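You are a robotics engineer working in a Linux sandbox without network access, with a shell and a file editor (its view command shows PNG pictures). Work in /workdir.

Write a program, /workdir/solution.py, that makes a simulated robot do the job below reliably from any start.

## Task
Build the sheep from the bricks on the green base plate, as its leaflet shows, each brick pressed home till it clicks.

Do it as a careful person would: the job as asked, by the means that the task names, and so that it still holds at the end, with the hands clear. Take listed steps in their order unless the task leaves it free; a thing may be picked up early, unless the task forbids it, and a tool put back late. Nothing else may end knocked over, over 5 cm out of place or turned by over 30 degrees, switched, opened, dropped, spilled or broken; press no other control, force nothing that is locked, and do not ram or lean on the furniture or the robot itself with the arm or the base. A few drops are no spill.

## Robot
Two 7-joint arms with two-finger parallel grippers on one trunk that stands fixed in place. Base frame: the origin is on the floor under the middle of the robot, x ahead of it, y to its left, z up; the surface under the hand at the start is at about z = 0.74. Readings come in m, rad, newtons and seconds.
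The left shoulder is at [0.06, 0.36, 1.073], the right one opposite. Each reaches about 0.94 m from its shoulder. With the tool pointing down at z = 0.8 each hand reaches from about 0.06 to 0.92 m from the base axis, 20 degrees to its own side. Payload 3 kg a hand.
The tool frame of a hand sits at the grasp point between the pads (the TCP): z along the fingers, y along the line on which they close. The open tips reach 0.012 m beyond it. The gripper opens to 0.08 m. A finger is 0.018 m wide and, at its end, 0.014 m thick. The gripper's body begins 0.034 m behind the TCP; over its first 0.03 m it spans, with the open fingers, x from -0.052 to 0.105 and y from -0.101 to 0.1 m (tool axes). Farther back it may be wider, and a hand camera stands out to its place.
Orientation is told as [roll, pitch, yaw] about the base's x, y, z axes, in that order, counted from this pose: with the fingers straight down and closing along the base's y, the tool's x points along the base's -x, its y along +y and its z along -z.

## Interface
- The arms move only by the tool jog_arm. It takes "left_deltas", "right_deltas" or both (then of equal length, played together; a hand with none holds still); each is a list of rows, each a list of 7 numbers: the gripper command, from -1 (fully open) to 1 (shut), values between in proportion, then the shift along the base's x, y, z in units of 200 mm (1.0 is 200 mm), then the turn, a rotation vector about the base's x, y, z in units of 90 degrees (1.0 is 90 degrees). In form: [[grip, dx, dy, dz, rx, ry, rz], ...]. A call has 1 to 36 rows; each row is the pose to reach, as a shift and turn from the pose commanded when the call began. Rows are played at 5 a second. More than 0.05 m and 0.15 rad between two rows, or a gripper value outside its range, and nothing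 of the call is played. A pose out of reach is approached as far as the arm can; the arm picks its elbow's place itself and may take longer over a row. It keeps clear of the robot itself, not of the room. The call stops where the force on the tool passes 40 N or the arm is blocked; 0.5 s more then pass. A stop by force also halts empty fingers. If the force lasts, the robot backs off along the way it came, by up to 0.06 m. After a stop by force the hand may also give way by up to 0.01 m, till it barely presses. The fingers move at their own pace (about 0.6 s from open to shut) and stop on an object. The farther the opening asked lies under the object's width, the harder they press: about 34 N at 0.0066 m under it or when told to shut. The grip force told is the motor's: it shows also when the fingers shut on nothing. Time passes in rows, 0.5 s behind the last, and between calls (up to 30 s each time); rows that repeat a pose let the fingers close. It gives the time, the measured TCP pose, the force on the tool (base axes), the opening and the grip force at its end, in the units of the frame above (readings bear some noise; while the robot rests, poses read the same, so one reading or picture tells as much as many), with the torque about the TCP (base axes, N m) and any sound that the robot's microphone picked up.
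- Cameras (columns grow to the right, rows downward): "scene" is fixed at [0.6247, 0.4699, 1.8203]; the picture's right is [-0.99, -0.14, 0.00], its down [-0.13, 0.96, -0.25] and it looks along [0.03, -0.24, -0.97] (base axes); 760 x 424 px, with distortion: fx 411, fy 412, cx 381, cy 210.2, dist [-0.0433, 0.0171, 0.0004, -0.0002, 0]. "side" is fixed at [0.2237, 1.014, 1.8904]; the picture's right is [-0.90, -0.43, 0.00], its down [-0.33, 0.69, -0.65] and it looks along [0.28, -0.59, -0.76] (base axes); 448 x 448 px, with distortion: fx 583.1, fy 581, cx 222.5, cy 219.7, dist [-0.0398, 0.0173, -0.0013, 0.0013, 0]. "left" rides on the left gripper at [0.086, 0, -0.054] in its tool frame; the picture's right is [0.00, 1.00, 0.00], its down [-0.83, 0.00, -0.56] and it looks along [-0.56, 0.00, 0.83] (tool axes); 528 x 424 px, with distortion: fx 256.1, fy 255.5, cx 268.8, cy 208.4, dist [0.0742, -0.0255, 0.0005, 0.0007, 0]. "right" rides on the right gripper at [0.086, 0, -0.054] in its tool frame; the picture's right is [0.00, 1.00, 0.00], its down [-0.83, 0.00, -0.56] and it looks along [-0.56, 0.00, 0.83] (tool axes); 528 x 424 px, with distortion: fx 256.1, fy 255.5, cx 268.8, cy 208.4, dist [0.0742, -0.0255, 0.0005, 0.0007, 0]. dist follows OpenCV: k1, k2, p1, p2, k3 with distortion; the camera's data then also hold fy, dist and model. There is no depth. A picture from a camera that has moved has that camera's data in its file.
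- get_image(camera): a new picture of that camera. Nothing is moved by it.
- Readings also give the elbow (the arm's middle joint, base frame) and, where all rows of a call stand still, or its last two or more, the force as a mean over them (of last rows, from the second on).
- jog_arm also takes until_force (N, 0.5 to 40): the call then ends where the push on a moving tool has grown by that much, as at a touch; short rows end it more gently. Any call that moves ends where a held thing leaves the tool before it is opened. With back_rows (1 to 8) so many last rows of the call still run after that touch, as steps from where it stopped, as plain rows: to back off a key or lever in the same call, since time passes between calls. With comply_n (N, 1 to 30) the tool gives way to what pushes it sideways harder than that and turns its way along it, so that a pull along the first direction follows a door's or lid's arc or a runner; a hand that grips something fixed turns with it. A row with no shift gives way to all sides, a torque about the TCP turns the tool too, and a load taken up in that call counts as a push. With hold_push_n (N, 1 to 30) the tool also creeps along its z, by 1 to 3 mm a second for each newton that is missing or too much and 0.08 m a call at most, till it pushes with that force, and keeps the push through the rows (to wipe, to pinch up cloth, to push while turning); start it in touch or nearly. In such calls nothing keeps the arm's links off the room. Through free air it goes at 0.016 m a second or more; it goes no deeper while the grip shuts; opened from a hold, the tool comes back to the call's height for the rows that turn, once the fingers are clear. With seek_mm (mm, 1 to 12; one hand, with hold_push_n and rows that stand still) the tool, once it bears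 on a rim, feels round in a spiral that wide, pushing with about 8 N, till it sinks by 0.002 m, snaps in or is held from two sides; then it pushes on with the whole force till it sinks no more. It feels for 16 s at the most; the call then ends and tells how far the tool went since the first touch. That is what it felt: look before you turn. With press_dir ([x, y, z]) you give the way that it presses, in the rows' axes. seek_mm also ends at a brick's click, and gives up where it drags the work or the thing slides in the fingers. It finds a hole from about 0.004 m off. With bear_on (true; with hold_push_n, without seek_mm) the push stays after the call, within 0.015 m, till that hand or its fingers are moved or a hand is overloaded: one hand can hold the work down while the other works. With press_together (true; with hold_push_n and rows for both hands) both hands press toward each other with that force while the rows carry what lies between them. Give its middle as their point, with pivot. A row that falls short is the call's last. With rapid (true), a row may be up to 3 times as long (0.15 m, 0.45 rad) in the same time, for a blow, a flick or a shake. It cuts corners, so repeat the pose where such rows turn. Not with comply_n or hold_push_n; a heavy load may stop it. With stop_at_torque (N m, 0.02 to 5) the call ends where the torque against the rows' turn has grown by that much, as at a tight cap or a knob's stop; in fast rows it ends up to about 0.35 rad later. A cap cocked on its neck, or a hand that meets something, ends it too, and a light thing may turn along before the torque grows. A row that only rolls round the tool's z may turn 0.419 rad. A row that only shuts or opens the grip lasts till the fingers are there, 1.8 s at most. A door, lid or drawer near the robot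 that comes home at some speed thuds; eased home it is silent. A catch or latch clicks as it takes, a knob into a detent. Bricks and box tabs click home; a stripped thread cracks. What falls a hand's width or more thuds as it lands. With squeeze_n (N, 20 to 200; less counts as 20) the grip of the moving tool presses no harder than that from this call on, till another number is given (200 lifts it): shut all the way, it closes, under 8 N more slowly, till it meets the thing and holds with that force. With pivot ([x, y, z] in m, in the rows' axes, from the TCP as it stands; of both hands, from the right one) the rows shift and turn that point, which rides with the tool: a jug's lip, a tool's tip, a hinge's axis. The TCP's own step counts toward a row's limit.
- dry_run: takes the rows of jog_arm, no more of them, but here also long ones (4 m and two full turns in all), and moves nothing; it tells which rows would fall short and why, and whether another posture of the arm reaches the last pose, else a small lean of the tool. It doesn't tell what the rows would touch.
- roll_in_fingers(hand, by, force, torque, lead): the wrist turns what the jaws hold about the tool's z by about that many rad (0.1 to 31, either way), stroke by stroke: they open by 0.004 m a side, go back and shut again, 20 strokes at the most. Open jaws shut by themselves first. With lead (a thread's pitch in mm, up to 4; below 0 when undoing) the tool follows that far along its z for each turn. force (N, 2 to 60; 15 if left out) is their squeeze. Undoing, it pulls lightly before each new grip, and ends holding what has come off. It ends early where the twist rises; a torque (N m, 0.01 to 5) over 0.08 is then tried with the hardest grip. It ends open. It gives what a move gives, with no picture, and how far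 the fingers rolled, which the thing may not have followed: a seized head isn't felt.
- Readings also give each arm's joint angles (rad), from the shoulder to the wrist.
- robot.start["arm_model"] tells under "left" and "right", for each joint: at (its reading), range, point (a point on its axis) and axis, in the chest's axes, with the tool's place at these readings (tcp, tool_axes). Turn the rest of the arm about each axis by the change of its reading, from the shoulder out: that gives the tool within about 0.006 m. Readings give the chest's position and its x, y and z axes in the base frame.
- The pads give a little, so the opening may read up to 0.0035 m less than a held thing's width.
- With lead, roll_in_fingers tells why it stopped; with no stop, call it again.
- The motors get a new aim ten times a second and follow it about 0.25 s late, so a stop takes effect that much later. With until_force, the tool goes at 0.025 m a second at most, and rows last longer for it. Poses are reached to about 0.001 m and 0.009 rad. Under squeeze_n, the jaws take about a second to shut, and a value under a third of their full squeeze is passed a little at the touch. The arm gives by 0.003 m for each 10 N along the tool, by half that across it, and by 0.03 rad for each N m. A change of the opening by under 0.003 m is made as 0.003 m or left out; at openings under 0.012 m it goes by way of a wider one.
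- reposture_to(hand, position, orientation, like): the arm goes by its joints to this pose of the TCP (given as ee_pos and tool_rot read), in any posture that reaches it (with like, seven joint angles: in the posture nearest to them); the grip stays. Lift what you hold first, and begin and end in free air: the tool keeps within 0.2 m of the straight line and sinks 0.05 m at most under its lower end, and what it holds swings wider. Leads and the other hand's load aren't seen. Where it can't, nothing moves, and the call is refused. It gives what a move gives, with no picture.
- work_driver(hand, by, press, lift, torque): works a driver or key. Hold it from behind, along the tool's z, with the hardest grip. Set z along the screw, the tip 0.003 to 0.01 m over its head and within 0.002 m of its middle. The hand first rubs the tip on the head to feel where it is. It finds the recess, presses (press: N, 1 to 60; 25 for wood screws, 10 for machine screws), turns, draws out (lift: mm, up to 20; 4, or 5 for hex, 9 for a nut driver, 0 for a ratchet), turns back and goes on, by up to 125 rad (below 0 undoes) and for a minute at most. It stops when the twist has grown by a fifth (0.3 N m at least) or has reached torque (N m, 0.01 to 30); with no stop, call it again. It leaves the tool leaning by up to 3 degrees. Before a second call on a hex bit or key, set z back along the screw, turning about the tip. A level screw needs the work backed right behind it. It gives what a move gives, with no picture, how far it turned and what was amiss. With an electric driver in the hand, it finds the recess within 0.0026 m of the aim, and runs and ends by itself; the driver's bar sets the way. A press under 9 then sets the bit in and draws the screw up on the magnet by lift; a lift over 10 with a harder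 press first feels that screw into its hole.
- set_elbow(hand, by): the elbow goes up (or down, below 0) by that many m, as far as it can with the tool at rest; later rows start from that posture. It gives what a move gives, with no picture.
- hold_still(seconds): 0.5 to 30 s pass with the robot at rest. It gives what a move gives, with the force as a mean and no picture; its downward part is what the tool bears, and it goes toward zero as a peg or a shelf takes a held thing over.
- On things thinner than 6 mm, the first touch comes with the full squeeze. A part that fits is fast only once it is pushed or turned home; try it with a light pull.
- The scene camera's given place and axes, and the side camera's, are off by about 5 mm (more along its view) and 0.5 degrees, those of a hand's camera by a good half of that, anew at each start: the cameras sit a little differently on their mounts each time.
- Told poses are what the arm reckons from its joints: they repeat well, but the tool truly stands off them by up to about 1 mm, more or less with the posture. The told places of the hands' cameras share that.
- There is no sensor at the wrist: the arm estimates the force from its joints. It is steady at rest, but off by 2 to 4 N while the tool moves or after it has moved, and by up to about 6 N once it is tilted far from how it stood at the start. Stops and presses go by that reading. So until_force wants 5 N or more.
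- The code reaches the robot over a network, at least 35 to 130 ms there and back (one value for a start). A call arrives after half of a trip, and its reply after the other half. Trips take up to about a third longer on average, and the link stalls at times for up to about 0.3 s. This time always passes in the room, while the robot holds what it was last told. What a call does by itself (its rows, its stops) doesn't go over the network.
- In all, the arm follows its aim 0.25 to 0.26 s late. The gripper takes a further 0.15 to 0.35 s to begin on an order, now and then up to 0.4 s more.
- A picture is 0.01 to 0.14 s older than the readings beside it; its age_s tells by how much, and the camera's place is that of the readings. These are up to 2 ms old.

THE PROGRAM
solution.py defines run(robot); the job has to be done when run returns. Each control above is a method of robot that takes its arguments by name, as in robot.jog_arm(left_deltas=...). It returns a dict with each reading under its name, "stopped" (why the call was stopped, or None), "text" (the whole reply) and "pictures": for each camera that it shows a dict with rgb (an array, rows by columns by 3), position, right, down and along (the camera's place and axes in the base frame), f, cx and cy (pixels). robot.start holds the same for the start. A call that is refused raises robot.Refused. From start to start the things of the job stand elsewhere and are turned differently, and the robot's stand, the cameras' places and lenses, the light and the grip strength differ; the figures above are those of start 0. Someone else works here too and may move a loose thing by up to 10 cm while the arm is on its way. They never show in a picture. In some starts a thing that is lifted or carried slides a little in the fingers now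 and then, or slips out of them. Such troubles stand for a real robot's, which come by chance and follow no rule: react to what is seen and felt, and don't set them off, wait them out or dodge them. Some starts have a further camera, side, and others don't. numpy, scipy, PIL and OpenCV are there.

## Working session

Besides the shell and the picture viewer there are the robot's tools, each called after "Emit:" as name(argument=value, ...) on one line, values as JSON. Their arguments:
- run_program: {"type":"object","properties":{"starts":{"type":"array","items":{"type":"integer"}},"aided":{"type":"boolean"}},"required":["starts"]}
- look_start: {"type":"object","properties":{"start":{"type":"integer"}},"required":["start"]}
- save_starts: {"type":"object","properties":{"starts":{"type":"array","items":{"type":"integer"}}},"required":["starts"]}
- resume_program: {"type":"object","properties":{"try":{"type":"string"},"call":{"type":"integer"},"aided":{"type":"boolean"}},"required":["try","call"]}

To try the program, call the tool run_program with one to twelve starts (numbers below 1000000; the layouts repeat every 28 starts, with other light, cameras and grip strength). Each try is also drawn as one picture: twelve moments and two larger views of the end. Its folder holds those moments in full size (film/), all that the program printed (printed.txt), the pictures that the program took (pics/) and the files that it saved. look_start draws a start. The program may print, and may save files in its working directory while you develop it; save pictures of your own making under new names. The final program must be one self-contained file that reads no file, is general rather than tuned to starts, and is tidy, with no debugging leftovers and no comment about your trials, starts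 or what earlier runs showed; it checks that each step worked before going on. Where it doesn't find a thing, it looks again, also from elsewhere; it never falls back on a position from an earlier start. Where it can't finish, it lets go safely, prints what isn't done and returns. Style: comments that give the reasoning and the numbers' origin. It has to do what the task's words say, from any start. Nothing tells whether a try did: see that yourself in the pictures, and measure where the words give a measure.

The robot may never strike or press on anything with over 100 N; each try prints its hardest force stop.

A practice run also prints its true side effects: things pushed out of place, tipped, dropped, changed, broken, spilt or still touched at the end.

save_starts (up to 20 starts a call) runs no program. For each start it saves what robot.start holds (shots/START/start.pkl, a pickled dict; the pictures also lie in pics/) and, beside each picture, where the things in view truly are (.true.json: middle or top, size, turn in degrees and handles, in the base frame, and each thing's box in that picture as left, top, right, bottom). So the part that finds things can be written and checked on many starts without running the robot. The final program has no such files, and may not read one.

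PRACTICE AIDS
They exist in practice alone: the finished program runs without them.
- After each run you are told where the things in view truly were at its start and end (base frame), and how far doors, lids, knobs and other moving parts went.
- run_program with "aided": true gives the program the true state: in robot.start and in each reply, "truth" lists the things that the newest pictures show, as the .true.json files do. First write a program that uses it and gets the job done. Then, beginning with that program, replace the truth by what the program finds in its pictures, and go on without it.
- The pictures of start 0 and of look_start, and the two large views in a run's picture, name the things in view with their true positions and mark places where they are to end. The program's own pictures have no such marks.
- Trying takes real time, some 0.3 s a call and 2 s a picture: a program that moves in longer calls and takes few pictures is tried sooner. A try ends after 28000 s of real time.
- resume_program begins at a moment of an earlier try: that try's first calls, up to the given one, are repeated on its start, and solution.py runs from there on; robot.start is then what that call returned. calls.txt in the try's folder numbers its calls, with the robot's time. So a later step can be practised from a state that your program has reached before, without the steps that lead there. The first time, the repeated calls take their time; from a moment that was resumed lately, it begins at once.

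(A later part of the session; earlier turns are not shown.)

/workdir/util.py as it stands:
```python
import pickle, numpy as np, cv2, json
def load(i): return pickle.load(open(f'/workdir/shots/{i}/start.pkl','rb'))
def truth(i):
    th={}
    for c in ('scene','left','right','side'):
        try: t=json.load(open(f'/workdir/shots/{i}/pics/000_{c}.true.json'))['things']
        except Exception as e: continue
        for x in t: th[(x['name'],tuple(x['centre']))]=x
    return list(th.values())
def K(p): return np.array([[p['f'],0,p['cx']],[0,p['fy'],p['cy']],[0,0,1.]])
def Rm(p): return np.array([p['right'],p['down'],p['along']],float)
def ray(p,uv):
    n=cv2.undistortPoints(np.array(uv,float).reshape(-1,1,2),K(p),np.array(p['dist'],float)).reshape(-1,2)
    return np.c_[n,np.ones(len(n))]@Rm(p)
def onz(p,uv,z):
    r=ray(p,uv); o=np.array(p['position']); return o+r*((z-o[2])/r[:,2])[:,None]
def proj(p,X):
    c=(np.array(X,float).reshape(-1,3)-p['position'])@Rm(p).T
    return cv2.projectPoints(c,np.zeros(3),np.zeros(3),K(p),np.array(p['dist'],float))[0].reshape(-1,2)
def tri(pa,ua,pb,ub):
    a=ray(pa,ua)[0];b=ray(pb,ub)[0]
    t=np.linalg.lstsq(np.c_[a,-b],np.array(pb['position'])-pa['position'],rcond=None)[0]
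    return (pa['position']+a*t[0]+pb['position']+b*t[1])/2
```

View /workdir/pics/a.png

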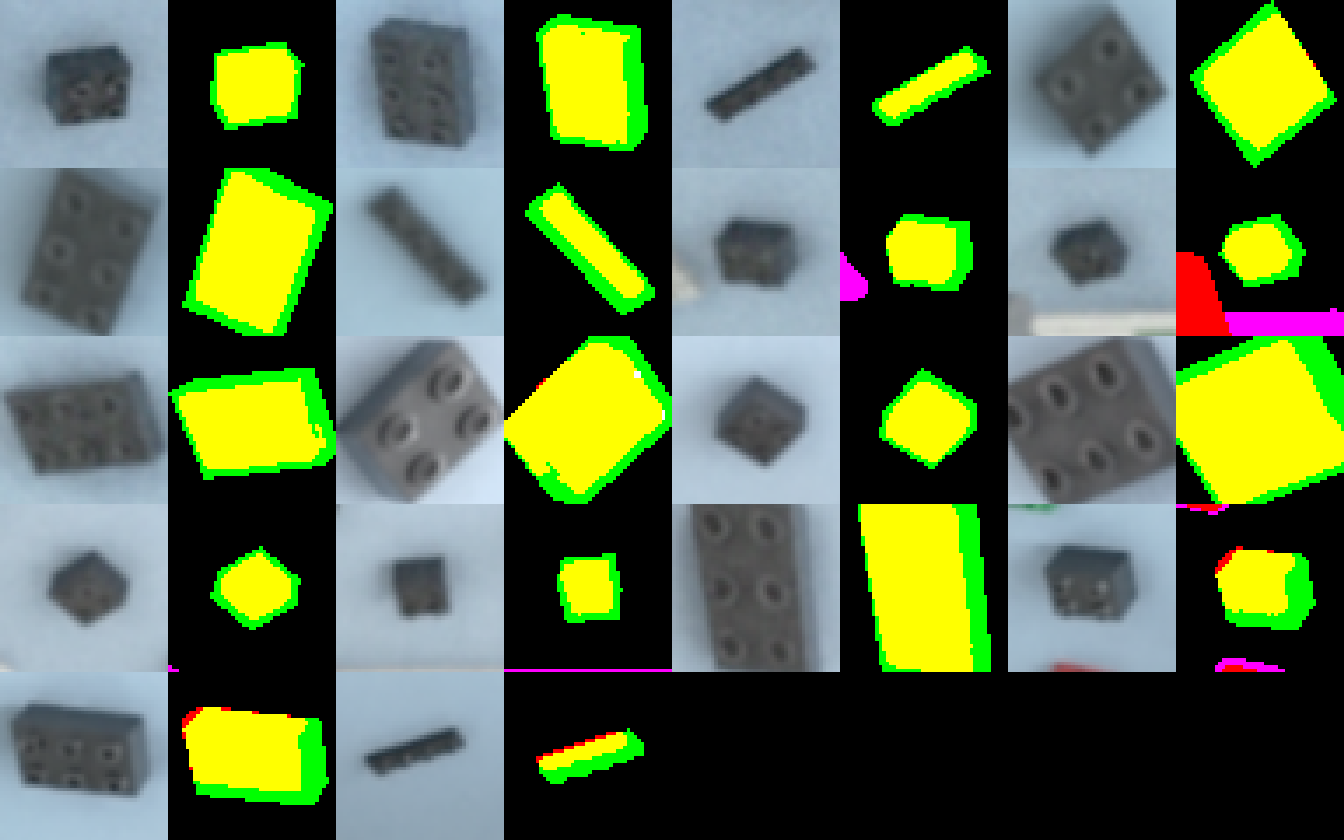

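```bash
cd /workdir && ls && cat build.sh && cat src/a_geom.py
```

```text
build.sh
dev.py
exp1.py
exp2.py
harness.py
kin.py
main.py
mont.py
mounts.pkl
pics
runs
shots
solution.py
src
start0
t_bias.py
t_blk.py
t_cal.py
t_cal2.py
t_col.py
t_const.py
t_det.py
t_far.py
t_fing.py
util.py
viz.py
#!/bin/bash
cd /workdir; cat src/*.py > main.py
import itertools

import cv2
import numpy as np
from scipy.spatial import ConvexHull
from scipy.spatial.transform import Rotation

# ----------------------------------------------------------------------------
# Frames (4 x 4 matrices; metres and radians throughout)
# ----------------------------------------------------------------------------


def frame(xyz=(0, 0, 0), turn=(0, 0, 0)):
    """A frame from its origin and a rotation vector."""
    t = np.eye(4)
    t[:3, :3] = cv2.Rodrigues(np.array(turn, float))[0]
    t[:3, 3] = xyz
    return t


def flat(x, y, z, yaw):
    return frame((x, y, z), (0, 0, yaw))


def inverse(t):
    r = np.eye(4)
    r[:3, :3] = t[:3, :3].T
    r[:3, 3] = -t[:3, :3].T @ t[:3, 3]
    return r


def apply(t, points):
    return np.asarray(points) @ t[:3, :3].T + t[:3, 3]


def rotvec(t):
    return Rotation.from_matrix(t[:3, :3]).as_rotvec()


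def yaw_of(t):
    return np.arctan2(t[1, 0], t[0, 0])


def wrap(angle, period=2 * np.pi):
    return (angle + period / 2) % period - period / 2


def raised(t, height):
    return frame((0, 0, height)) @ t


def box(x, y, z):
    """Corners of a box from its (low, high) extents."""
    return np.array(list(itertools.product(x, y, z)), float)


class Solid:
    """A convex body: its corners and the planes that bound it."""

    def __init__(self, corners, planes=None):
        self.corners = np.asarray(corners, float)
        if planes is None:
            planes = np.unique(ConvexHull(self.corners).equations.round(7), axis=0)
        self.planes = planes

    def moved(self, t):
        return Solid(apply(t, self.corners), self.planes @ inverse(t))

    def gap(self, points):
        """How far each point lies outside (a lower bound; below 0 inside)."""
        return (points @ self.planes[:, :3].T + self.planes[:, 3]).max(axis=1)

    def hides(self, points, eye, margin):
        """Which points the body, grown by margin, hides from the eye."""
        out = points @ self.planes[:, :3].T + self.planes[:, 3] - margin
        rate = (eye - points) @ self.planes[:, :3].T
        cross = -out / np.where(np.abs(rate) < 1e-12, 1e-12, rate)
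        enter = np.where(rate < 0, cross, 0).max(axis=1)
        leave = np.where(rate >= 0, cross, 1).min(axis=1)
        return np.maximum(enter, 0) < leave


# ----------------------------------------------------------------------------
# The bricks
# ----------------------------------------------------------------------------

TABLE = 0.74          # the height of its top
PITCH = 0.016         # from stud to stud
LAYER = 0.0064        # a plate's height; a brick has three
PLAY = 0.00027        # a bevelled wall shows this far inside the stud grid
STUD_HEIGHT = 0.004
STUD_RADIUS = 0.0047
HOLE_RADIUS = 0.00285
SLOPE_LIP = 0.0036    # the upright strip at the foot of a slope


class Model:
    """Bodies, studs and the edges a camera can see, in a frame of their own.

    Each row of edges is one sample: its point, its tangent, and 1 if the edge is
    known to be darker on its inner side, as the rim of a stud's hole is.
    """

    def __init__(self, solids, studs, edges):
        self.solids, self.studs, self.edges = solids, studs, edges

    def moved(self, t):
        edges = np.c_[apply(t, self.edges[:, :3]), self.edges[:, 3:6] @ t[:3, :3].T, self.edges[:, 6]]
        return Model([s.moved(t) for s in self.solids], apply(t, self.studs), edges)

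    def __add__(self, other):
        return Model(self.solids + other.solids, np.vstack([self.studs, other.studs]),
                     np.vstack([self.edges, other.edges]))

    def seen_edges(self, eye, blockers=()):
        """The edge samples in sight of the eye; blockers are other solids."""
        edges = self.edges
        for solids, margin in ((self.solids, -0.00015), (blockers, 0.0005)):
            for solid in solids:
                edges = edges[~solid.hides(edges[:, :3], eye, margin)]
        # A stud hides a point if the line of sight passes it below its top.
        sight = eye - edges[:, :3]
        if len(self.studs) and len(edges) and sight[:, 2].min() > 0:
            run = sight[:, None, :2] / sight[:, None, 2:]
            away = self.studs[None] - edges[:, None, :3]
            rise = (away[..., :2] * run).sum(-1) / np.maximum((run ** 2).sum(-1), 1e-9)
            top = away[..., 2] + STUD_HEIGHT
            rise = np.clip(rise, np.maximum(away[..., 2], 0), top)
            miss = np.linalg.norm(away[..., :2] - run * rise[..., None], axis=-1)
            edges = edges[~((miss < STUD_RADIUS + 0.0003) & (top > 0.0005)).any(axis=1)]
        return edges


def line_samples(a, b, dark=False):
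    """A sample each millimetre, sparing the corners, where edges meet."""
    a, b = np.array(a, float), np.array(b, float)
    length = np.linalg.norm(b - a)
    along = np.arange(0.001, length - 0.0008, 0.001)[:, None]
    way = (b - a) / length
    return np.c_[a + along * way, np.tile([*way, dark], (len(along), 1))]


def circle_samples(middle, radius, count, dark=False):
    angle = (np.arange(count) + 0.5) * 2 * np.pi / count
    cos, sin, zero = np.cos(angle), np.sin(angle), np.zeros(count)
    return np.c_[middle + radius * np.c_[cos, sin, zero], -sin, cos, zero, zero + dark]


class Shape:
    """A kind of brick. Its frame sits in the middle of its underside, x along
    its length; a slope falls toward +x."""

    def __init__(self, long, wide, layers, form="box"):
        self.form, self.height = form, layers * LAYER
        self.half = np.array([long, wide]) * PITCH / 2 - PLAY
        # The turn after which the shape looks the same again.
        self.period = 2 * np.pi / (1 if form == "slope" else 4 if long == wide else 2)
        (hx, hy), h = self.half, self.height
        columns = (np.arange(long) - (long - 1) / 2) * PITCH
        rows = (np.arange(wide) - (wide - 1) / 2) * PITCH
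        if form == "round":
            edges = [circle_samples((0, 0, z), hx, 96) for z in (0, h)]
            corners = np.vstack([circle_samples((0, 0, z), hx, 24)[:, :3] for z in (0, h)])
        else:
            side = [(-hx, 0), (hx, 0), (hx, h), (-hx, h)]
            if form == "slope":
                side[2:3] = [(hx, SLOPE_LIP), (0, h)]
                columns = columns[:1]
            corners = [(x, y, z) for x, z in side for y in (-hy, hy)]
            edges = [line_samples((x, -hy, z), (x, hy, z)) for x, z in side]
            for (x0, z0), (x1, z1) in zip(side, side[1:] + side[:1]):
                edges += [line_samples((x0, y, z0), (x1, y, z1)) for y in (-hy, hy)]
        studs = np.array([(x, y, h) for x in columns for y in rows])
        edges += [circle_samples(s + (0, 0, STUD_HEIGHT), HOLE_RADIUS, 16, True) for s in studs]
        self.model = Model([Solid(corners)], studs, np.vstack(edges))
        ring = np.vstack([circle_samples((0, 0, z), STUD_RADIUS, 8)[:, :3]
                          for z in (0, STUD_HEIGHT)])
        self.outlines = [self.model.solids[0].corners] + [s + ring for s in studs]
        self.hull = Solid(np.vstack(self.outlines))


BASE = ("green", "10x6 base plate")
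SHAPES = {
    "10x6 base plate": Shape(10, 6, 1),
    "2x2 brick": Shape(2, 2, 3), "2x3 brick": Shape(3, 2, 3), "2x4 brick": Shape(4, 2, 3),
    "1x2 brick": Shape(2, 1, 3), "slope": Shape(2, 2, 3, "slope"),
    "round brick": Shape(2, 2, 3, "round"), "2x2 plate": Shape(2, 2, 1),
    "2x4 plate": Shape(4, 2, 1), "2x6 plate": Shape(6, 2, 1), "1x4 plate": Shape(4, 1, 1),
}


class Step:
    """One brick of the leaflet and its seat in the base plate's frame."""

    def __init__(self, colour, shape, x, y, layer, quarter_turns=0):
        self.kind, self.shape = (colour, shape), SHAPES[shape]
        self.name = f"{colour} {shape}"
        self.seat = flat(x * PITCH, y * PITCH, (1 + layer) * LAYER, quarter_turns * np.pi / 2)


# The leaflet's steps 2 to 10, in its order (step 1 is the base plate). A brick's
# middle is counted in studs from the plate's middle, x toward the sheep's head,
# and its underside in plate heights above the plate.
SHEEP = [
    Step("black", "2x2 brick", -2, 0, 0),       # 2: hind legs
    Step("black", "2x2 brick", 2, 0, 0),        #    forelegs
    Step("white", "2x6 plate", 0, 0, 3),        # 3: belly
    Step("white", "2x4 brick", -2, 0, 4),       # 4: lower body
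    Step("white", "2x4 brick", 2, 0, 4),
    Step("white", "slope", -3, 0, 7, 2),        # 5: rump, falling to the rear
    Step("white", "2x4 brick", 0, 0, 7),        #    upper body
    Step("white", "2x2 brick", 3, 0, 7),
    Step("white", "2x4 plate", 0, 0, 10),       # 6: back
    Step("red", "2x2 plate", 3, 0, 10),         #    collar
    Step("black", "2x3 brick", 3.5, 0, 11),     # 7: head
    Step("black", "1x4 plate", 2.5, 0, 14, 1),  # 8: ears
    Step("black", "slope", 4, 0, 14),           #    face, falling to the front
    Step("white", "1x2 brick", 2.5, 0, 15, 1),  # 9: tuft
    Step("yellow", "round brick", -4, -2, 0),   # 10: on the corner by the rump
]
KINDS = sorted({step.kind for step in SHEEP}) + [BASE]


def built_model(count):
    """The base plate with the first count bricks on it."""
    model = SHAPES[BASE[1]].model
    for step in SHEEP[:count]:
        model = model + step.shape.model.moved(step.seat)
    return model


# ----------------------------------------------------------------------------
# The hand (tool axes: z along the fingers, y across the jaws, the camera at +x)
# ----------------------------------------------------------------------------

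TIP = 0.012           # the fingertips reach this far beyond the tool's origin
FULL_OPENING = 0.08


def finger_solids(opening):
    """Each finger as its pad and the shank that flares out above it."""
    solids = []
    for side in (-1, 1):
        y = side * (opening / 2 + np.array([0, 0.0145, 0.006, 0.011, 0.027]))
        solids.append(Solid(box((-0.009, 0.009), y[:2], (-0.007, TIP))))
        solids.append(Solid(np.vstack([box((-0.009, 0.009), (y[2], y[1]), (-0.006,)),
                                       box((-0.011, 0.011), y[3:], (-0.022, -0.04))])))
    return solids


def pad_edges(opening):
    """The outline of the dark rubber pads as the hand's camera sees it, run round
    anticlockwise. The sizes are measured on the gripper."""
    half, top, end = 0.009, -0.006, 0.0089
    edges = []
    for side in (-1, 1):
        inner, back, side_back = side * (opening / 2 + np.array([0.002, 0.0085, 0.0094]))
        for a, b in (((half, inner, end), (half, side_back, end)),
                     ((half, side_back, end), (half, side_back, top)),
                     ((half, back, top), (-half, back, top)),
                     ((-half, back, top), (-half, inner, top))):
            edges.append(line_samples(*(a, b)[::-side], dark=True))
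    return np.vstack(edges)
```

```bash
cd /workdir && cat src/b_view.py src/c_hand.py
```

```text
# ----------------------------------------------------------------------------
# Pictures, and fitting models to their edges
# ----------------------------------------------------------------------------


class View:
    """A picture with its camera's frame (x right, y down, z along the view)."""

    def __init__(self, picture, tool, mount, opening):
        self.tool, self.camera = tool, tool @ mount
        self.fingers = [solid.moved(tool) for solid in finger_solids(opening)]
        self.focal = np.array([picture["f"], picture.get("fy", picture["f"])])
        self.centre = np.array([picture["cx"], picture["cy"]])
        self.dist = np.array(picture.get("dist", np.zeros(5)), float)
        self.image = cv2.GaussianBlur(np.asarray(picture["rgb"], np.float32), (0, 0), 0.7)
        self.size = np.array(self.image.shape[1::-1])

    @property
    def eye(self):
        return self.camera[:3, 3]

    def pixels(self, local):
        """Pixels of points given in the camera's frame (OpenCV's lens model)."""
        depth = np.maximum(local[..., 2], 1e-3)
        x, y = local[..., 0] / depth, local[..., 1] / depth
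        k1, k2, p1, p2, k3 = self.dist
        # The polynomial folds back far outside the picture, so it is capped there.
        r2 = np.minimum(x * x + y * y, 2.0)
        radial = 1 + r2 * (k1 + r2 * (k2 + r2 * k3))
        bent = np.stack([x * radial + 2 * p1 * x * y + p2 * (r2 + 2 * x * x),
                         y * radial + 2 * p2 * x * y + p1 * (r2 + 2 * y * y)], axis=-1)
        return bent * self.focal + self.centre

    def project(self, points):
        return self.pixels(apply(inverse(self.camera), points))

    def inside(self, pixels, border=3):
        return ((pixels >= border) & (pixels <= self.size - 1 - border)).all(axis=-1)

    def on_level(self, pixels, z):
        """Where the pixels' lines of sight meet the height z."""
        bent = ((np.asarray(pixels, float) - self.centre) / self.focal).reshape(-1, 1, 2)
        plain = cv2.undistortPoints(bent, np.eye(3), self.dist).reshape(-1, 2)
        rays = np.c_[plain, np.ones(len(plain))] @ self.camera[:3, :3].T
        return self.eye + rays * ((z - self.eye[2]) / np.minimum(rays[:, 2], -1e-3))[:, None]

    def edges_of(self, model, pose, blockers=()):
        """The edge samples of a model at this pose that the picture can show."""
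        back = inverse(pose)
        others = [s.moved(back) for s in [*self.fingers, *blockers]]
        edges = model.seen_edges(apply(back, self.eye), others)
        return edges[self.inside(self.project(apply(pose, edges[:, :3])), 6)]

    def across(self, edges, to_camera):
        """Pixels of edge samples, and the directions across the edges there
        (outward on a circle seen from above)."""
        points, tangents = edges[:, :3], edges[:, 3:6]
        at = self.pixels(apply(to_camera, points))
        along = self.pixels(apply(to_camera, points + 1e-4 * tangents)) - at
        along /= np.maximum(np.linalg.norm(along, axis=1, keepdims=True), 1e-9)
        return at, np.c_[-along[:, 1], along[:, 0]]

    def contrast(self, at, normals, dark, reach):
        """Offsets across each edge (pixels) and the colour's slope at them."""
        offsets = np.arange(-reach - 0.5, reach + 0.6, 0.5)
        spots = at[:, None] + normals[:, None] * offsets[:, None]
        sideways = 0.8 * np.c_[normals[:, 1], -normals[:, 0]][:, None]
        colour = sum(cv2.remap(self.image, (spots + k * sideways).astype(np.float32), None,
                               cv2.INTER_CUBIC, borderMode=cv2.BORDER_REPLICATE)
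                     for k in (-1, 0, 1)) / 3
        return offsets[1:-1], steepness(colour[:, 2:] - colour[:, :-2], dark[:, None])


FAINT_EDGE = 5.0  # grey levels a pixel: some five times what the grain gives


def steepness(change, dark):
    """The size of a change of colour. Where the inner side is known to be dark,
    only a rise counts; that tells a hole's rim from the stud's outer edge."""
    fits = (dark == 0) | (change.sum(axis=-1) > 0)
    return np.linalg.norm(change, axis=-1) * fits


def sureness(slope):
    return slope ** 2 / (slope ** 2 + FAINT_EDGE ** 2)


def edge_offsets(view, at, normals, dark, reach):
    """For each sample the offset to the clearest edge nearby, and how sure that is."""
    offsets, slope = view.contrast(at, normals, dark, np.ceil(reach) + 0.5)
    left, mid, right = slope[:, :-2], slope[:, 1:-1], slope[:, 2:]
    peak = (mid >= left) & (mid > right)
    bend = np.minimum(left - 2 * mid + right, -1e-6)
    where = offsets[1:-1] + np.clip(0.25 * (left - right) / bend, -0.25, 0.25)
    merit = peak * np.sqrt(mid) * sureness(mid) * np.exp(-(where / reach) ** 2)
    best = np.arange(len(at)), merit.argmax(axis=1)
    return where[best], (peak * sureness(mid))[best]


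def fit_edges(terms, spread, reaches=(3, 2, 1.5, 1, 1)):
    """Find the parameters that lay model edges on the edges of pictures.

    terms holds (view, edges, function from the parameters to the model's frame
    in the camera's). The parameters start at 0, and spread tells how far each
    is expected to stray from there. Gives them and the share of edge found.
    """
    spread = np.array(spread, float)
    x = np.zeros(len(spread))
    terms = [term for term in terms if len(term[1])]
    if not terms:
        return x, 0.0
    for reach in reaches:
        rows, misses, weights = [], [], []
        for view, edges, to_camera in terms:
            now = to_camera(x)
            at, normals = view.across(edges, now)
            offset, sure = edge_offsets(view, at, normals, edges[:, 6], reach)
            row = np.zeros((len(at), len(x)))
            for k, nudge in enumerate(np.eye(len(x)) * 1e-5):
                nudged = to_camera(x + nudge)
                if not np.array_equal(nudged, now):
                    shift = view.pixels(apply(nudged, edges[:, :3])) - at
                    row[:, k] = (shift * normals).sum(axis=1) / 1e-5
            rows.append(row)
            misses.append(offset)
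            weights.append(sure)
        rows, misses, weights = np.vstack(rows), np.hstack(misses), np.hstack(weights)
        change = np.zeros(len(x))
        for _ in range(6):
            # Cauchy weights shed samples that caught a wrong edge. A sample counts
            # as good to one pixel only, since its neighbours share its error.
            w = weights / (1 + ((misses - rows @ change) / (0.4 * reach)) ** 2)
            change = np.linalg.solve(rows.T @ (rows * w[:, None]) + np.diag(spread ** -2),
                                     rows.T @ (w * misses) - x / spread ** 2)
        x += change
    return x, float(np.mean(weights * np.exp(-((misses - rows @ change) / 0.7) ** 2)))


def best_pose(view, edges, poses):
    """Of many poses of a model, the one whose edges meet the most contrast."""
    if len(edges) == 0:
        return poses[len(poses) // 2]
    edges = edges[np.random.default_rng(0).permutation(len(edges))[:400]]
    points = edges[:, :3]
    to_camera = inverse(view.camera) @ np.array(poses)
    _, normals = view.across(edges, to_camera[len(poses) // 2])
    at = view.pixels(points @ to_camera[:, :3, :3].transpose(0, 2, 1) + to_camera[:, None, :3, 3])
    ahead, behind = (cv2.remap(view.image, (at + k * normals).astype(np.float32), None,
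                               cv2.INTER_LINEAR, borderMode=cv2.BORDER_REPLICATE)
                     for k in (0.7, -0.7))
    slope = steepness(ahead - behind, edges[:, 6]) / 1.4
    return poses[(slope / (slope + 2 * FAINT_EDGE)).mean(axis=1).argmax()]


def steps_within(limit, step):
    count = int(round(limit / step))
    return np.arange(-count, count + 1) * step


def fit_on_table(view, model, pose, shift=0.003, turn=0.05, blockers=()):
    """Refine the pose of a thing that lies on the table; gives it and its quality."""
    edges = view.edges_of(model, pose, blockers)
    pixel = np.linalg.norm(view.eye - pose[:3, 3]) / view.focal[0]
    size = np.linalg.norm(model.edges[:, :2], axis=1).max()
    grid = steps_within(shift, max(pixel, shift / 8))

    def slid(start, x, y, yaw):
        t = frame(turn=(0, 0, yaw)) @ start
        t[:3, 3] = start[:3, 3] + (x, y, 0)
        return t

    turned = [slid(pose, 0, 0, yaw) for yaw in steps_within(turn, max(pixel / size, turn / 6))]
    shifts = np.zeros((len(grid) ** 2, 4, 4))
    shifts[:, :2, 3] = list(itertools.product(grid, grid))
    pose = best_pose(view, edges, (np.array(turned)[:, None] + shifts).reshape(-1, 4, 4))
    back = inverse(view.camera)
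    x, quality = fit_edges([(view, view.edges_of(model, pose, blockers),
                             lambda x: back @ slid(pose, *x))], (0.005, 0.005, 0.2), (2, 1.5, 1, 1))
    return slid(pose, *x), quality


def told_camera(picture):
    u, _, vt = np.linalg.svd(np.array([picture[k] for k in ("right", "down", "along")]).T)
    camera = np.eye(4)
    camera[:3, :3], camera[:3, 3] = u @ vt, picture["position"]
    return camera


def fit_mount(view, opening):
    """Where the camera truly sits on the hand, from where it sees the pads.

    Its told place is off by some 3 mm and 0.3 degrees. The pads fix it best right
    between the jaws, which is where it matters. Gives the mount and its quality.
    """
    edges, grid = pad_edges(opening), steps_within(0.011, 0.0008)
    shifts = np.tile(np.eye(4), (len(grid) ** 3, 1, 1))
    shifts[:, :3, 3] = list(itertools.product(grid, grid, grid))
    seen = inverse(view.camera) @ best_pose(view, edges, view.tool @ shifts)
    x, quality = fit_edges([(view, edges, lambda x: frame(x[:3], x[3:]) @ seen)],
                           [0.003] * 3 + [0.003] * 3, (2, 1.5, 1, 1))
    return inverse(frame(x[:3], x[3:]) @ seen), quality


# ----------------------------------------------------------------------------
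# Moving a hand. Its pose is (x, y, z, yaw, tilt): the jaws always stay level,
# and a tilt above 0 swings the camera up, so that it looks more steeply down.
# ----------------------------------------------------------------------------

UP = np.array([0, 0, 1.0, 0, 0])


def tool_frame(pose):
    return flat(*pose[:4]) @ frame(turn=(0, pose[4], 0)) @ np.diag([-1.0, 1, -1, 1])


def pose_of(tool):
    yaw = np.arctan2(-tool[0, 1], tool[1, 1])
    forward = tool[0, 2] * np.cos(yaw) + tool[1, 2] * np.sin(yaw)
    return np.array([*tool[:3, 3], yaw, np.arctan2(-forward, -tool[2, 2])])


def between(start, goal, stride, swing):
    """Poses along a straight line, at most stride and swing apart, without its start."""
    way = goal - start
    count = np.ceil(max(np.linalg.norm(way[:3]) / stride, np.linalg.norm(way[3:]) / swing, 1))
    return start + way * np.arange(1, count + 1)[:, None] / count


class Hand:
    """One arm with its gripper and camera."""

    def __init__(self, robot, side):
        self.robot, self.side = robot, side
        model = robot.start["arm_model"][side]
        self.shoulder = np.add(model["point"][0], robot.start["chest position"])
        # The last joint turns 164 degrees either way from this yaw (counted from
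        # the direction in which the arm points).
        self.middle_yaw = np.mean(model["range"][6])
        self.note(robot.start)
        self.aim, self.asked_opening = self.tool, self.opening
        self.mount = inverse(self.tool) @ told_camera(robot.start["pictures"][side])

    def note(self, reply):
        turn = Rotation.from_euler("xyz", reply[f"{self.side}_tool_rot"]).as_rotvec()
        self.tool = frame(reply[f"{self.side}_ee_pos"], turn) @ tool_frame(np.zeros(5))
        self.pose = self.unwound(pose_of(self.tool))
        self.opening = reply[f"{self.side}_opening"]
        self.push = reply[f"{self.side}_contact_force"][2]
        self.reply = reply

    def twist(self, pose):
        """How far the wrist stands from the middle of its range."""
        x, y = pose[:2] - self.shoulder[:2]
        return wrap(pose[3] - np.arctan2(y, x) - self.middle_yaw)

    def unwound(self, pose):
        """The same pose with its yaw counted as the wrist must turn to get there."""
        x, y = pose[:2] - self.shoulder[:2]
        return np.array([*pose[:3], np.arctan2(y, x) + self.middle_yaw + self.twist(pose), pose[4]])

    def rows(self, poses):
        """Rows for these poses, in the interface's units: 0.2 m and 90 degrees."""
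        grip, rows = float(np.clip(1 - 2 * self.asked_opening / FULL_OPENING, -1, 1)), []
        for pose in poses:
            turn = rotvec(tool_frame(pose) @ inverse(self.aim))
            rows.append([grip, *(pose[:3] - self.aim[:3, 3]) / 0.2, *turn / (np.pi / 2)])
        return {f"{self.side}_deltas": rows}

    def play(self, poses, **options):
        """Run one call; tells whether it got to its end."""
        reply = self.robot.jog_arm(**self.rows(poses), **options)
        self.note(reply)
        whole = not reply["stopped"] and not any("out of reach" in key for key in reply)
        self.aim = tool_frame(poses[-1]) if whole else self.tool
        return whole

    @property
    def aimed(self):
        return self.unwound(pose_of(self.aim))

    def move(self, goal, stride=0.04, **options):
        """Go straight to a pose and come to rest there; tells whether it arrived."""
        poses = between(self.aimed, self.unwound(goal), stride, 0.12)
        # 14 rows turn by 96 degrees at most, so their rotation vectors never wrap.
        for first in range(0, len(poses), 14):
            part = poses[first:first + 14]
            if not self.play([*part, part[-1]], **options):
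                return False
        return True

    def set_opening(self, opening):
        self.asked_opening = opening
        self.play([self.aimed] * 4)

    def look(self):
        picture = self.robot.get_image(camera=self.side)["pictures"][self.side]
        return View(picture, self.tool, self.mount, self.opening)
```

```bash
cd /workdir && cat src/d_find.py harness.py t_det.py
```

```text
# ----------------------------------------------------------------------------
# Finding bricks in a picture
# ----------------------------------------------------------------------------


def silhouette(view, bodies, grow=0):
    """The pixels that convex bodies cover, each given by its corners."""
    mask = np.zeros(view.image.shape[:2], np.uint8)
    for corners in bodies:
        local = apply(inverse(view.camera), corners)
        if local[:, 2].min() > 0.005:
            ring = cv2.convexHull(np.clip(view.pixels(local), -2000, 2000).astype(np.float32))
            cv2.fillConvexPoly(mask, np.round(ring * 16).astype(np.int32), 1, shift=4)
    return grown(mask, grow)


def grown(mask, by):
    kernel = cv2.getStructuringElement(cv2.MORPH_ELLIPSE, (2 * abs(by) + 1,) * 2)
    return (cv2.dilate if by > 0 else cv2.erode)(mask.astype(np.uint8), kernel) > 0


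class Colours:
    """A picture's pixels sorted by colour.

    Light and colour cast change from picture to picture, so each pixel is held
    against the table round it, in logarithms: its lightness, blue against red, and
    green against both. A shadow changes the first alone. On the blue-grey table,
    white and black read about -0.3 in blue, red and yellow -1.5, green +0.7 in green.
    """

    def __init__(self, view, hidden, likely_table):
        red, green, blue = np.log(cv2.GaussianBlur(view.image, (0, 0), 0.7) + 6).transpose(2, 0, 1)
        shades = np.dstack([(red + green + blue) / 3, blue - red, green - (red + blue) / 2])
        sample = likely_table & ~hidden
        usual = np.median(shades[sample if sample.sum() > 2000 else ~hidden], axis=0)
        coarse, shown = shades[::4, ::4], ~hidden[::4, ::4]
        table = usual
        for _ in range(3):
            off = coarse - table
            near = shown & (np.hypot(off[..., 1], off[..., 2]) < 0.12) & (np.abs(off[..., 0]) < 0.5)
            weight = near.astype(np.float32)
            total = cv2.GaussianBlur(coarse * weight[..., None], (0, 0), 8) + 0.01 * usual
            table = total / (cv2.GaussianBlur(weight, (0, 0), 8) + 0.01)[..., None]
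        off = shades - cv2.resize(table, tuple(view.size))
        self.light, blue, green = off.transpose(2, 0, 1)
        thing = (np.hypot(blue, green) > 0.16) | (self.light > 0.45) | (self.light < -1.0)
        self.table = ~thing & ~hidden
        thing &= ~hidden
        warm, leafy, dark = blue < -0.85, green > 0.3, self.light < -0.55
        self.masks = {"red": thing & warm & (green < -0.05), "yellow": thing & warm & (green >= -0.05),
                      "green": thing & ~warm & leafy, "black": thing & ~warm & ~leafy & dark,
                      "white": thing & ~warm & ~leafy & ~dark}
        self.hidden = hidden

    def bare_share(self, outline):
        """How much of an outline shows bare table, of what can be seen of it."""
        core = grown(outline, -1) & ~self.hidden
        return (core & self.table).sum() / max(core.sum(), 1)


class Brick:
    """A brick as seen lying loose; distance tells from how far, and whole whether
    nothing hid a part of it."""

    def __init__(self, kind, pose, distance, whole=True, score=0.0):
        self.kind, self.shape, self.pose = kind, SHAPES[kind[1]], pose
        self.distance, self.whole, self.score = distance, whole, score

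    @property
    def place(self):
        return apply(self.pose, (0, 0, self.shape.height / 2))

    def outline(self, view, grow=0):
        return silhouette(view, [apply(self.pose, body) for body in self.shape.outlines], grow)


def rough_poses(view, shape, merit, middle):
    """Poses of a shape whose outlines gather the most merit from the pixels near
    the middle of a blob, with that merit. A slope gets one for each quarter turn."""
    start = view.on_level(middle, TABLE + shape.height / 2)[0]
    pixel = np.linalg.norm(start - view.eye) / view.focal[0]
    # Worked at 1.5 mm a pixel at the finest, in a window of 0.24 m.
    scale = min(1.0, pixel / 0.0015)
    half = int(0.12 / pixel * scale)
    window = cv2.warpAffine(merit, np.c_[np.eye(2) * scale, half - middle * scale], (2 * half,) * 2)
    best = {}
    for yaw in np.arange(0, shape.period - 0.01, np.radians(10)):
        pose = flat(*start[:2], TABLE, yaw)
        corners = (view.project(apply(pose, shape.hull.corners)) - middle) * scale
        low = np.floor(corners.min(axis=0))
        size = np.ceil(corners.max(axis=0) - low).astype(int) + 1
        if size.max() >= 2 * half:
            continue
        stencil = np.zeros(size[::-1], np.float32)
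        ring = cv2.convexHull((corners - low).astype(np.float32))
        cv2.fillConvexPoly(stencil, np.round(ring * 16).astype(np.int32), 1.0, shift=4)
        _, gain, _, at = cv2.minMaxLoc(cv2.matchTemplate(window, stencil, cv2.TM_CCORR))
        pose[:2, 3] = view.on_level(middle + (at - low - half) / scale, start[2])[0, :2]
        sector = int(yaw / (np.pi / 2)) if shape.form == "slope" else 0
        if sector not in best or gain > best[sector][0]:
            best[sector] = gain, pose
    return [(gain / scale ** 2, pose) for gain, pose in best.values()]


def best_brick(view, colours, blob, family):
    """The brick that best explains a blob, by its outline and by its edges."""
    area, middle = blob.sum(), np.argwhere(blob).mean(axis=0)[::-1]
    guesses = []
    for kind in KINDS:
        own = blob & colours.masks[kind[0]]
        if kind[0] in family and own.sum() > 0.15 * area:
            # Glare whitens a black slope and shade blackens a white wall, so the
            # family's other colour counts too. Bare table counts against.
            merit = (0.7 * blob + 0.3 * own - 1.0 * colours.table - 0.05).astype(np.float32)
            guesses += [(gain / area, kind, pose)
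                        for gain, pose in rough_poses(view, SHAPES[kind[1]], merit, middle)]
    best, most = None, max((guess[0] for guess in guesses), default=0)
    for gain, kind, pose in guesses:
        if gain < most - 0.15:
            continue
        shape = SHAPES[kind[1]]
        turn = np.pi / 4 if shape.form == "round" else 0.18
        pose, quality = fit_on_table(view, shape.model, pose, 0.004, turn)
        brick = Brick(kind, pose, np.linalg.norm(pose[:3, 3] - view.eye))
        outline = brick.outline(view)
        bare = colours.bare_share(outline)
        own = (outline & colours.masks[kind[0]]).sum() / max((outline & ~colours.hidden).sum(), 1)
        brick.score = quality + (outline & blob).sum() / area - 2 * bare + 0.2 * own
        brick.quality = quality
        if quality > 0.3 and bare < 0.15 and own > 0.35 and (not best or brick.score > best.score):
            best = brick
    return best


def find_bricks(view, colours, known):
    """The bricks in a picture, leaving out blobs that lie within the known pixels."""
    found = []
    rim = grown(colours.hidden, 2) | np.pad(np.zeros(view.size[::-1] - 4, bool), 2, constant_values=True)
    for family in (("green",), ("red",), ("yellow",), ("black", "white")):
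        rest = np.any([colours.masks[colour] for colour in family], axis=0)
        # A blob of several bricks gives them up one by one.
        for _ in range(3):
            count, labels = cv2.connectedComponents(grown(grown(rest, -2), 2).astype(np.uint8))
            rest = np.zeros_like(rest)
            for blob in (labels == k for k in range(1, count)):
                spot = view.on_level(np.argwhere(blob).mean(axis=0)[::-1], TABLE)[0]
                distance = np.linalg.norm(spot - view.eye)
                area = (blob & ~known).sum() * (distance / view.focal[0]) ** 2
                # The smallest brick shows 5 square cm, the base plate 150 and more.
                if distance > 0.75 or not 0.00025 < area < 0.03:
                    continue
                brick = best_brick(view, colours, blob, family)
                if brick:
                    brick.whole = not ((blob | brick.outline(view)) & rim).any()
                    found.append(brick)
                    rest |= blob & ~brick.outline(view, 2)
    return found


# ======== dev harness (never in the final file) ========
import pickle, time, traceback
np.set_printoptions(suppress=True, linewidth=200, precision=4)
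LOG = None
def log(*a):
    print(*a, file=LOG, flush=True)
class Spy:
    def __init__(s, robot):
        s.robot, s.start, s.Refused, s.calls = robot, robot.start, robot.Refused, []
        s.truth = robot.start.get('truth'); s.npic = 0
    def __getattr__(s, name):
        def call(**kw):
            r = getattr(s.robot, name)(**kw)
            if r.get('truth') is not None and name == 'get_image': s.truth = r['truth']
            if name == 'get_image':
                s.npic += 1
                pickle.dump(dict(pic=r['pictures'][kw['camera']], truth=r.get('truth'), **getattr(s, 'meta', {})), open(f'v{s.npic:03d}.pkl', 'wb'))
            return r
        return call
_look = Hand.look
def look(s):
    s.robot.meta = dict(tool=s.tool, mount=s.mount, opening=s.opening, side=s.side)
    return _look(s)
Hand.look = look
NAMES={'two-by-two brick':'2x2 brick','two-by-three brick':'2x3 brick','two-by-four brick':'2x4 brick','one-by-two brick':'1x2 brick','two-by-two sloped brick':'slope','round brick':'round brick','two-by-two building plate':'2x2 plate','two-by-four building plate':'2x4 plate','two-by-six building plate':'2x6 plate','one-by-four building plate':'1x4 plate','base plate':'10x6 base plate'}
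def kind_of(n):
    c,r=n.split(' ',1); return (c,NAMES.get(r))
from main import *
import util,pickle,sys,time
from viz import sheet,tool_of,kind
def likely(v):
    u,w=np.meshgrid(np.arange(v.size[0]),np.arange(v.size[1])); g=v.on_level(np.c_[u.ravel(),w.ravel()],0.74).reshape(*u.shape,3)
    return (g[...,0]>0.3)&(g[...,0]<0.78)&(g[...,1]>-0.1)&(g[...,1]<0.7)
def check(v,T,tag):
    t0=time.time(); C=Colours(v,silhouette(v,[s.corners for s in v.fingers],4),likely(v)); F=find_bricks(v,C,np.zeros_like(C.table)); ok=0; out=[]; used=set()
    for b in F:
        j=min(range(len(T)),key=lambda j:np.linalg.norm(np.array(T[j]['centre'][:2])-b.pose[:2,3])); t=T[j]; d=np.linalg.norm(np.array(t['centre'][:2])-b.pose[:2,3]); dy=np.degrees(wrap(yaw_of(b.pose)-np.radians(t['yaw']),b.shape.period))
        if d<0.03: used.add(j)
        if kind(t['name'])==b.kind and d<0.008 and abs(dy)<8: ok+=1; S.append((b.quality,b.score,d,b.distance))
        elif b.whole: out.append(f"   {b.kind} q{b.quality:.2f} s{b.score:.2f} dist {b.distance:.2f} at {b.pose[:2,3].round(2)} true {kind(t['name'])} d {d:.3f} dyaw {dy:.0f}")
    for j,t in enumerate(T):
        p=v.project(np.array(t['centre']))
        if j not in used and v.inside(p,25) and not grown(C.hidden,20)[int(p[1]),int(p[0])] and np.linalg.norm(v.eye-t['centre'])<0.7: out.append(f"   missed {t['name']} {np.linalg.norm(v.eye-t['centre']):.2f}")
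    print(tag,'ok',ok,'of',len(F),f'{time.time()-t0:.1f}s'); [print(o) for o in out]
S=[]
if __name__=='__main__':
    for run in ('008_start1','008_start18'):
        for x in pickle.load(open(f'runs/{run}/out.pkl','rb'))[:3]:
            T=tool_of(x['r'],'left'); v=View(x['pic'],T,inverse(T)@told_camera(x['pic']),0.08); v=View(x['pic'],T,fit_mount(v,0.08)[0],0.08); check(v,util.truth(int(run[9:])),run)
    for i in range(0,28,2):
        s=util.load(i); h='left'; T=tool_of(s,h); v=View(s['pictures'][h],T,inverse(T)@told_camera(s['pictures'][h]),0.08); v=View(s['pictures'][h],T,fit_mount(v,0.08)[0],0.08); check(v,util.truth(i),i)
    print(np.percentile(S,[1,10,50,90,99],axis=0).round(4))
```

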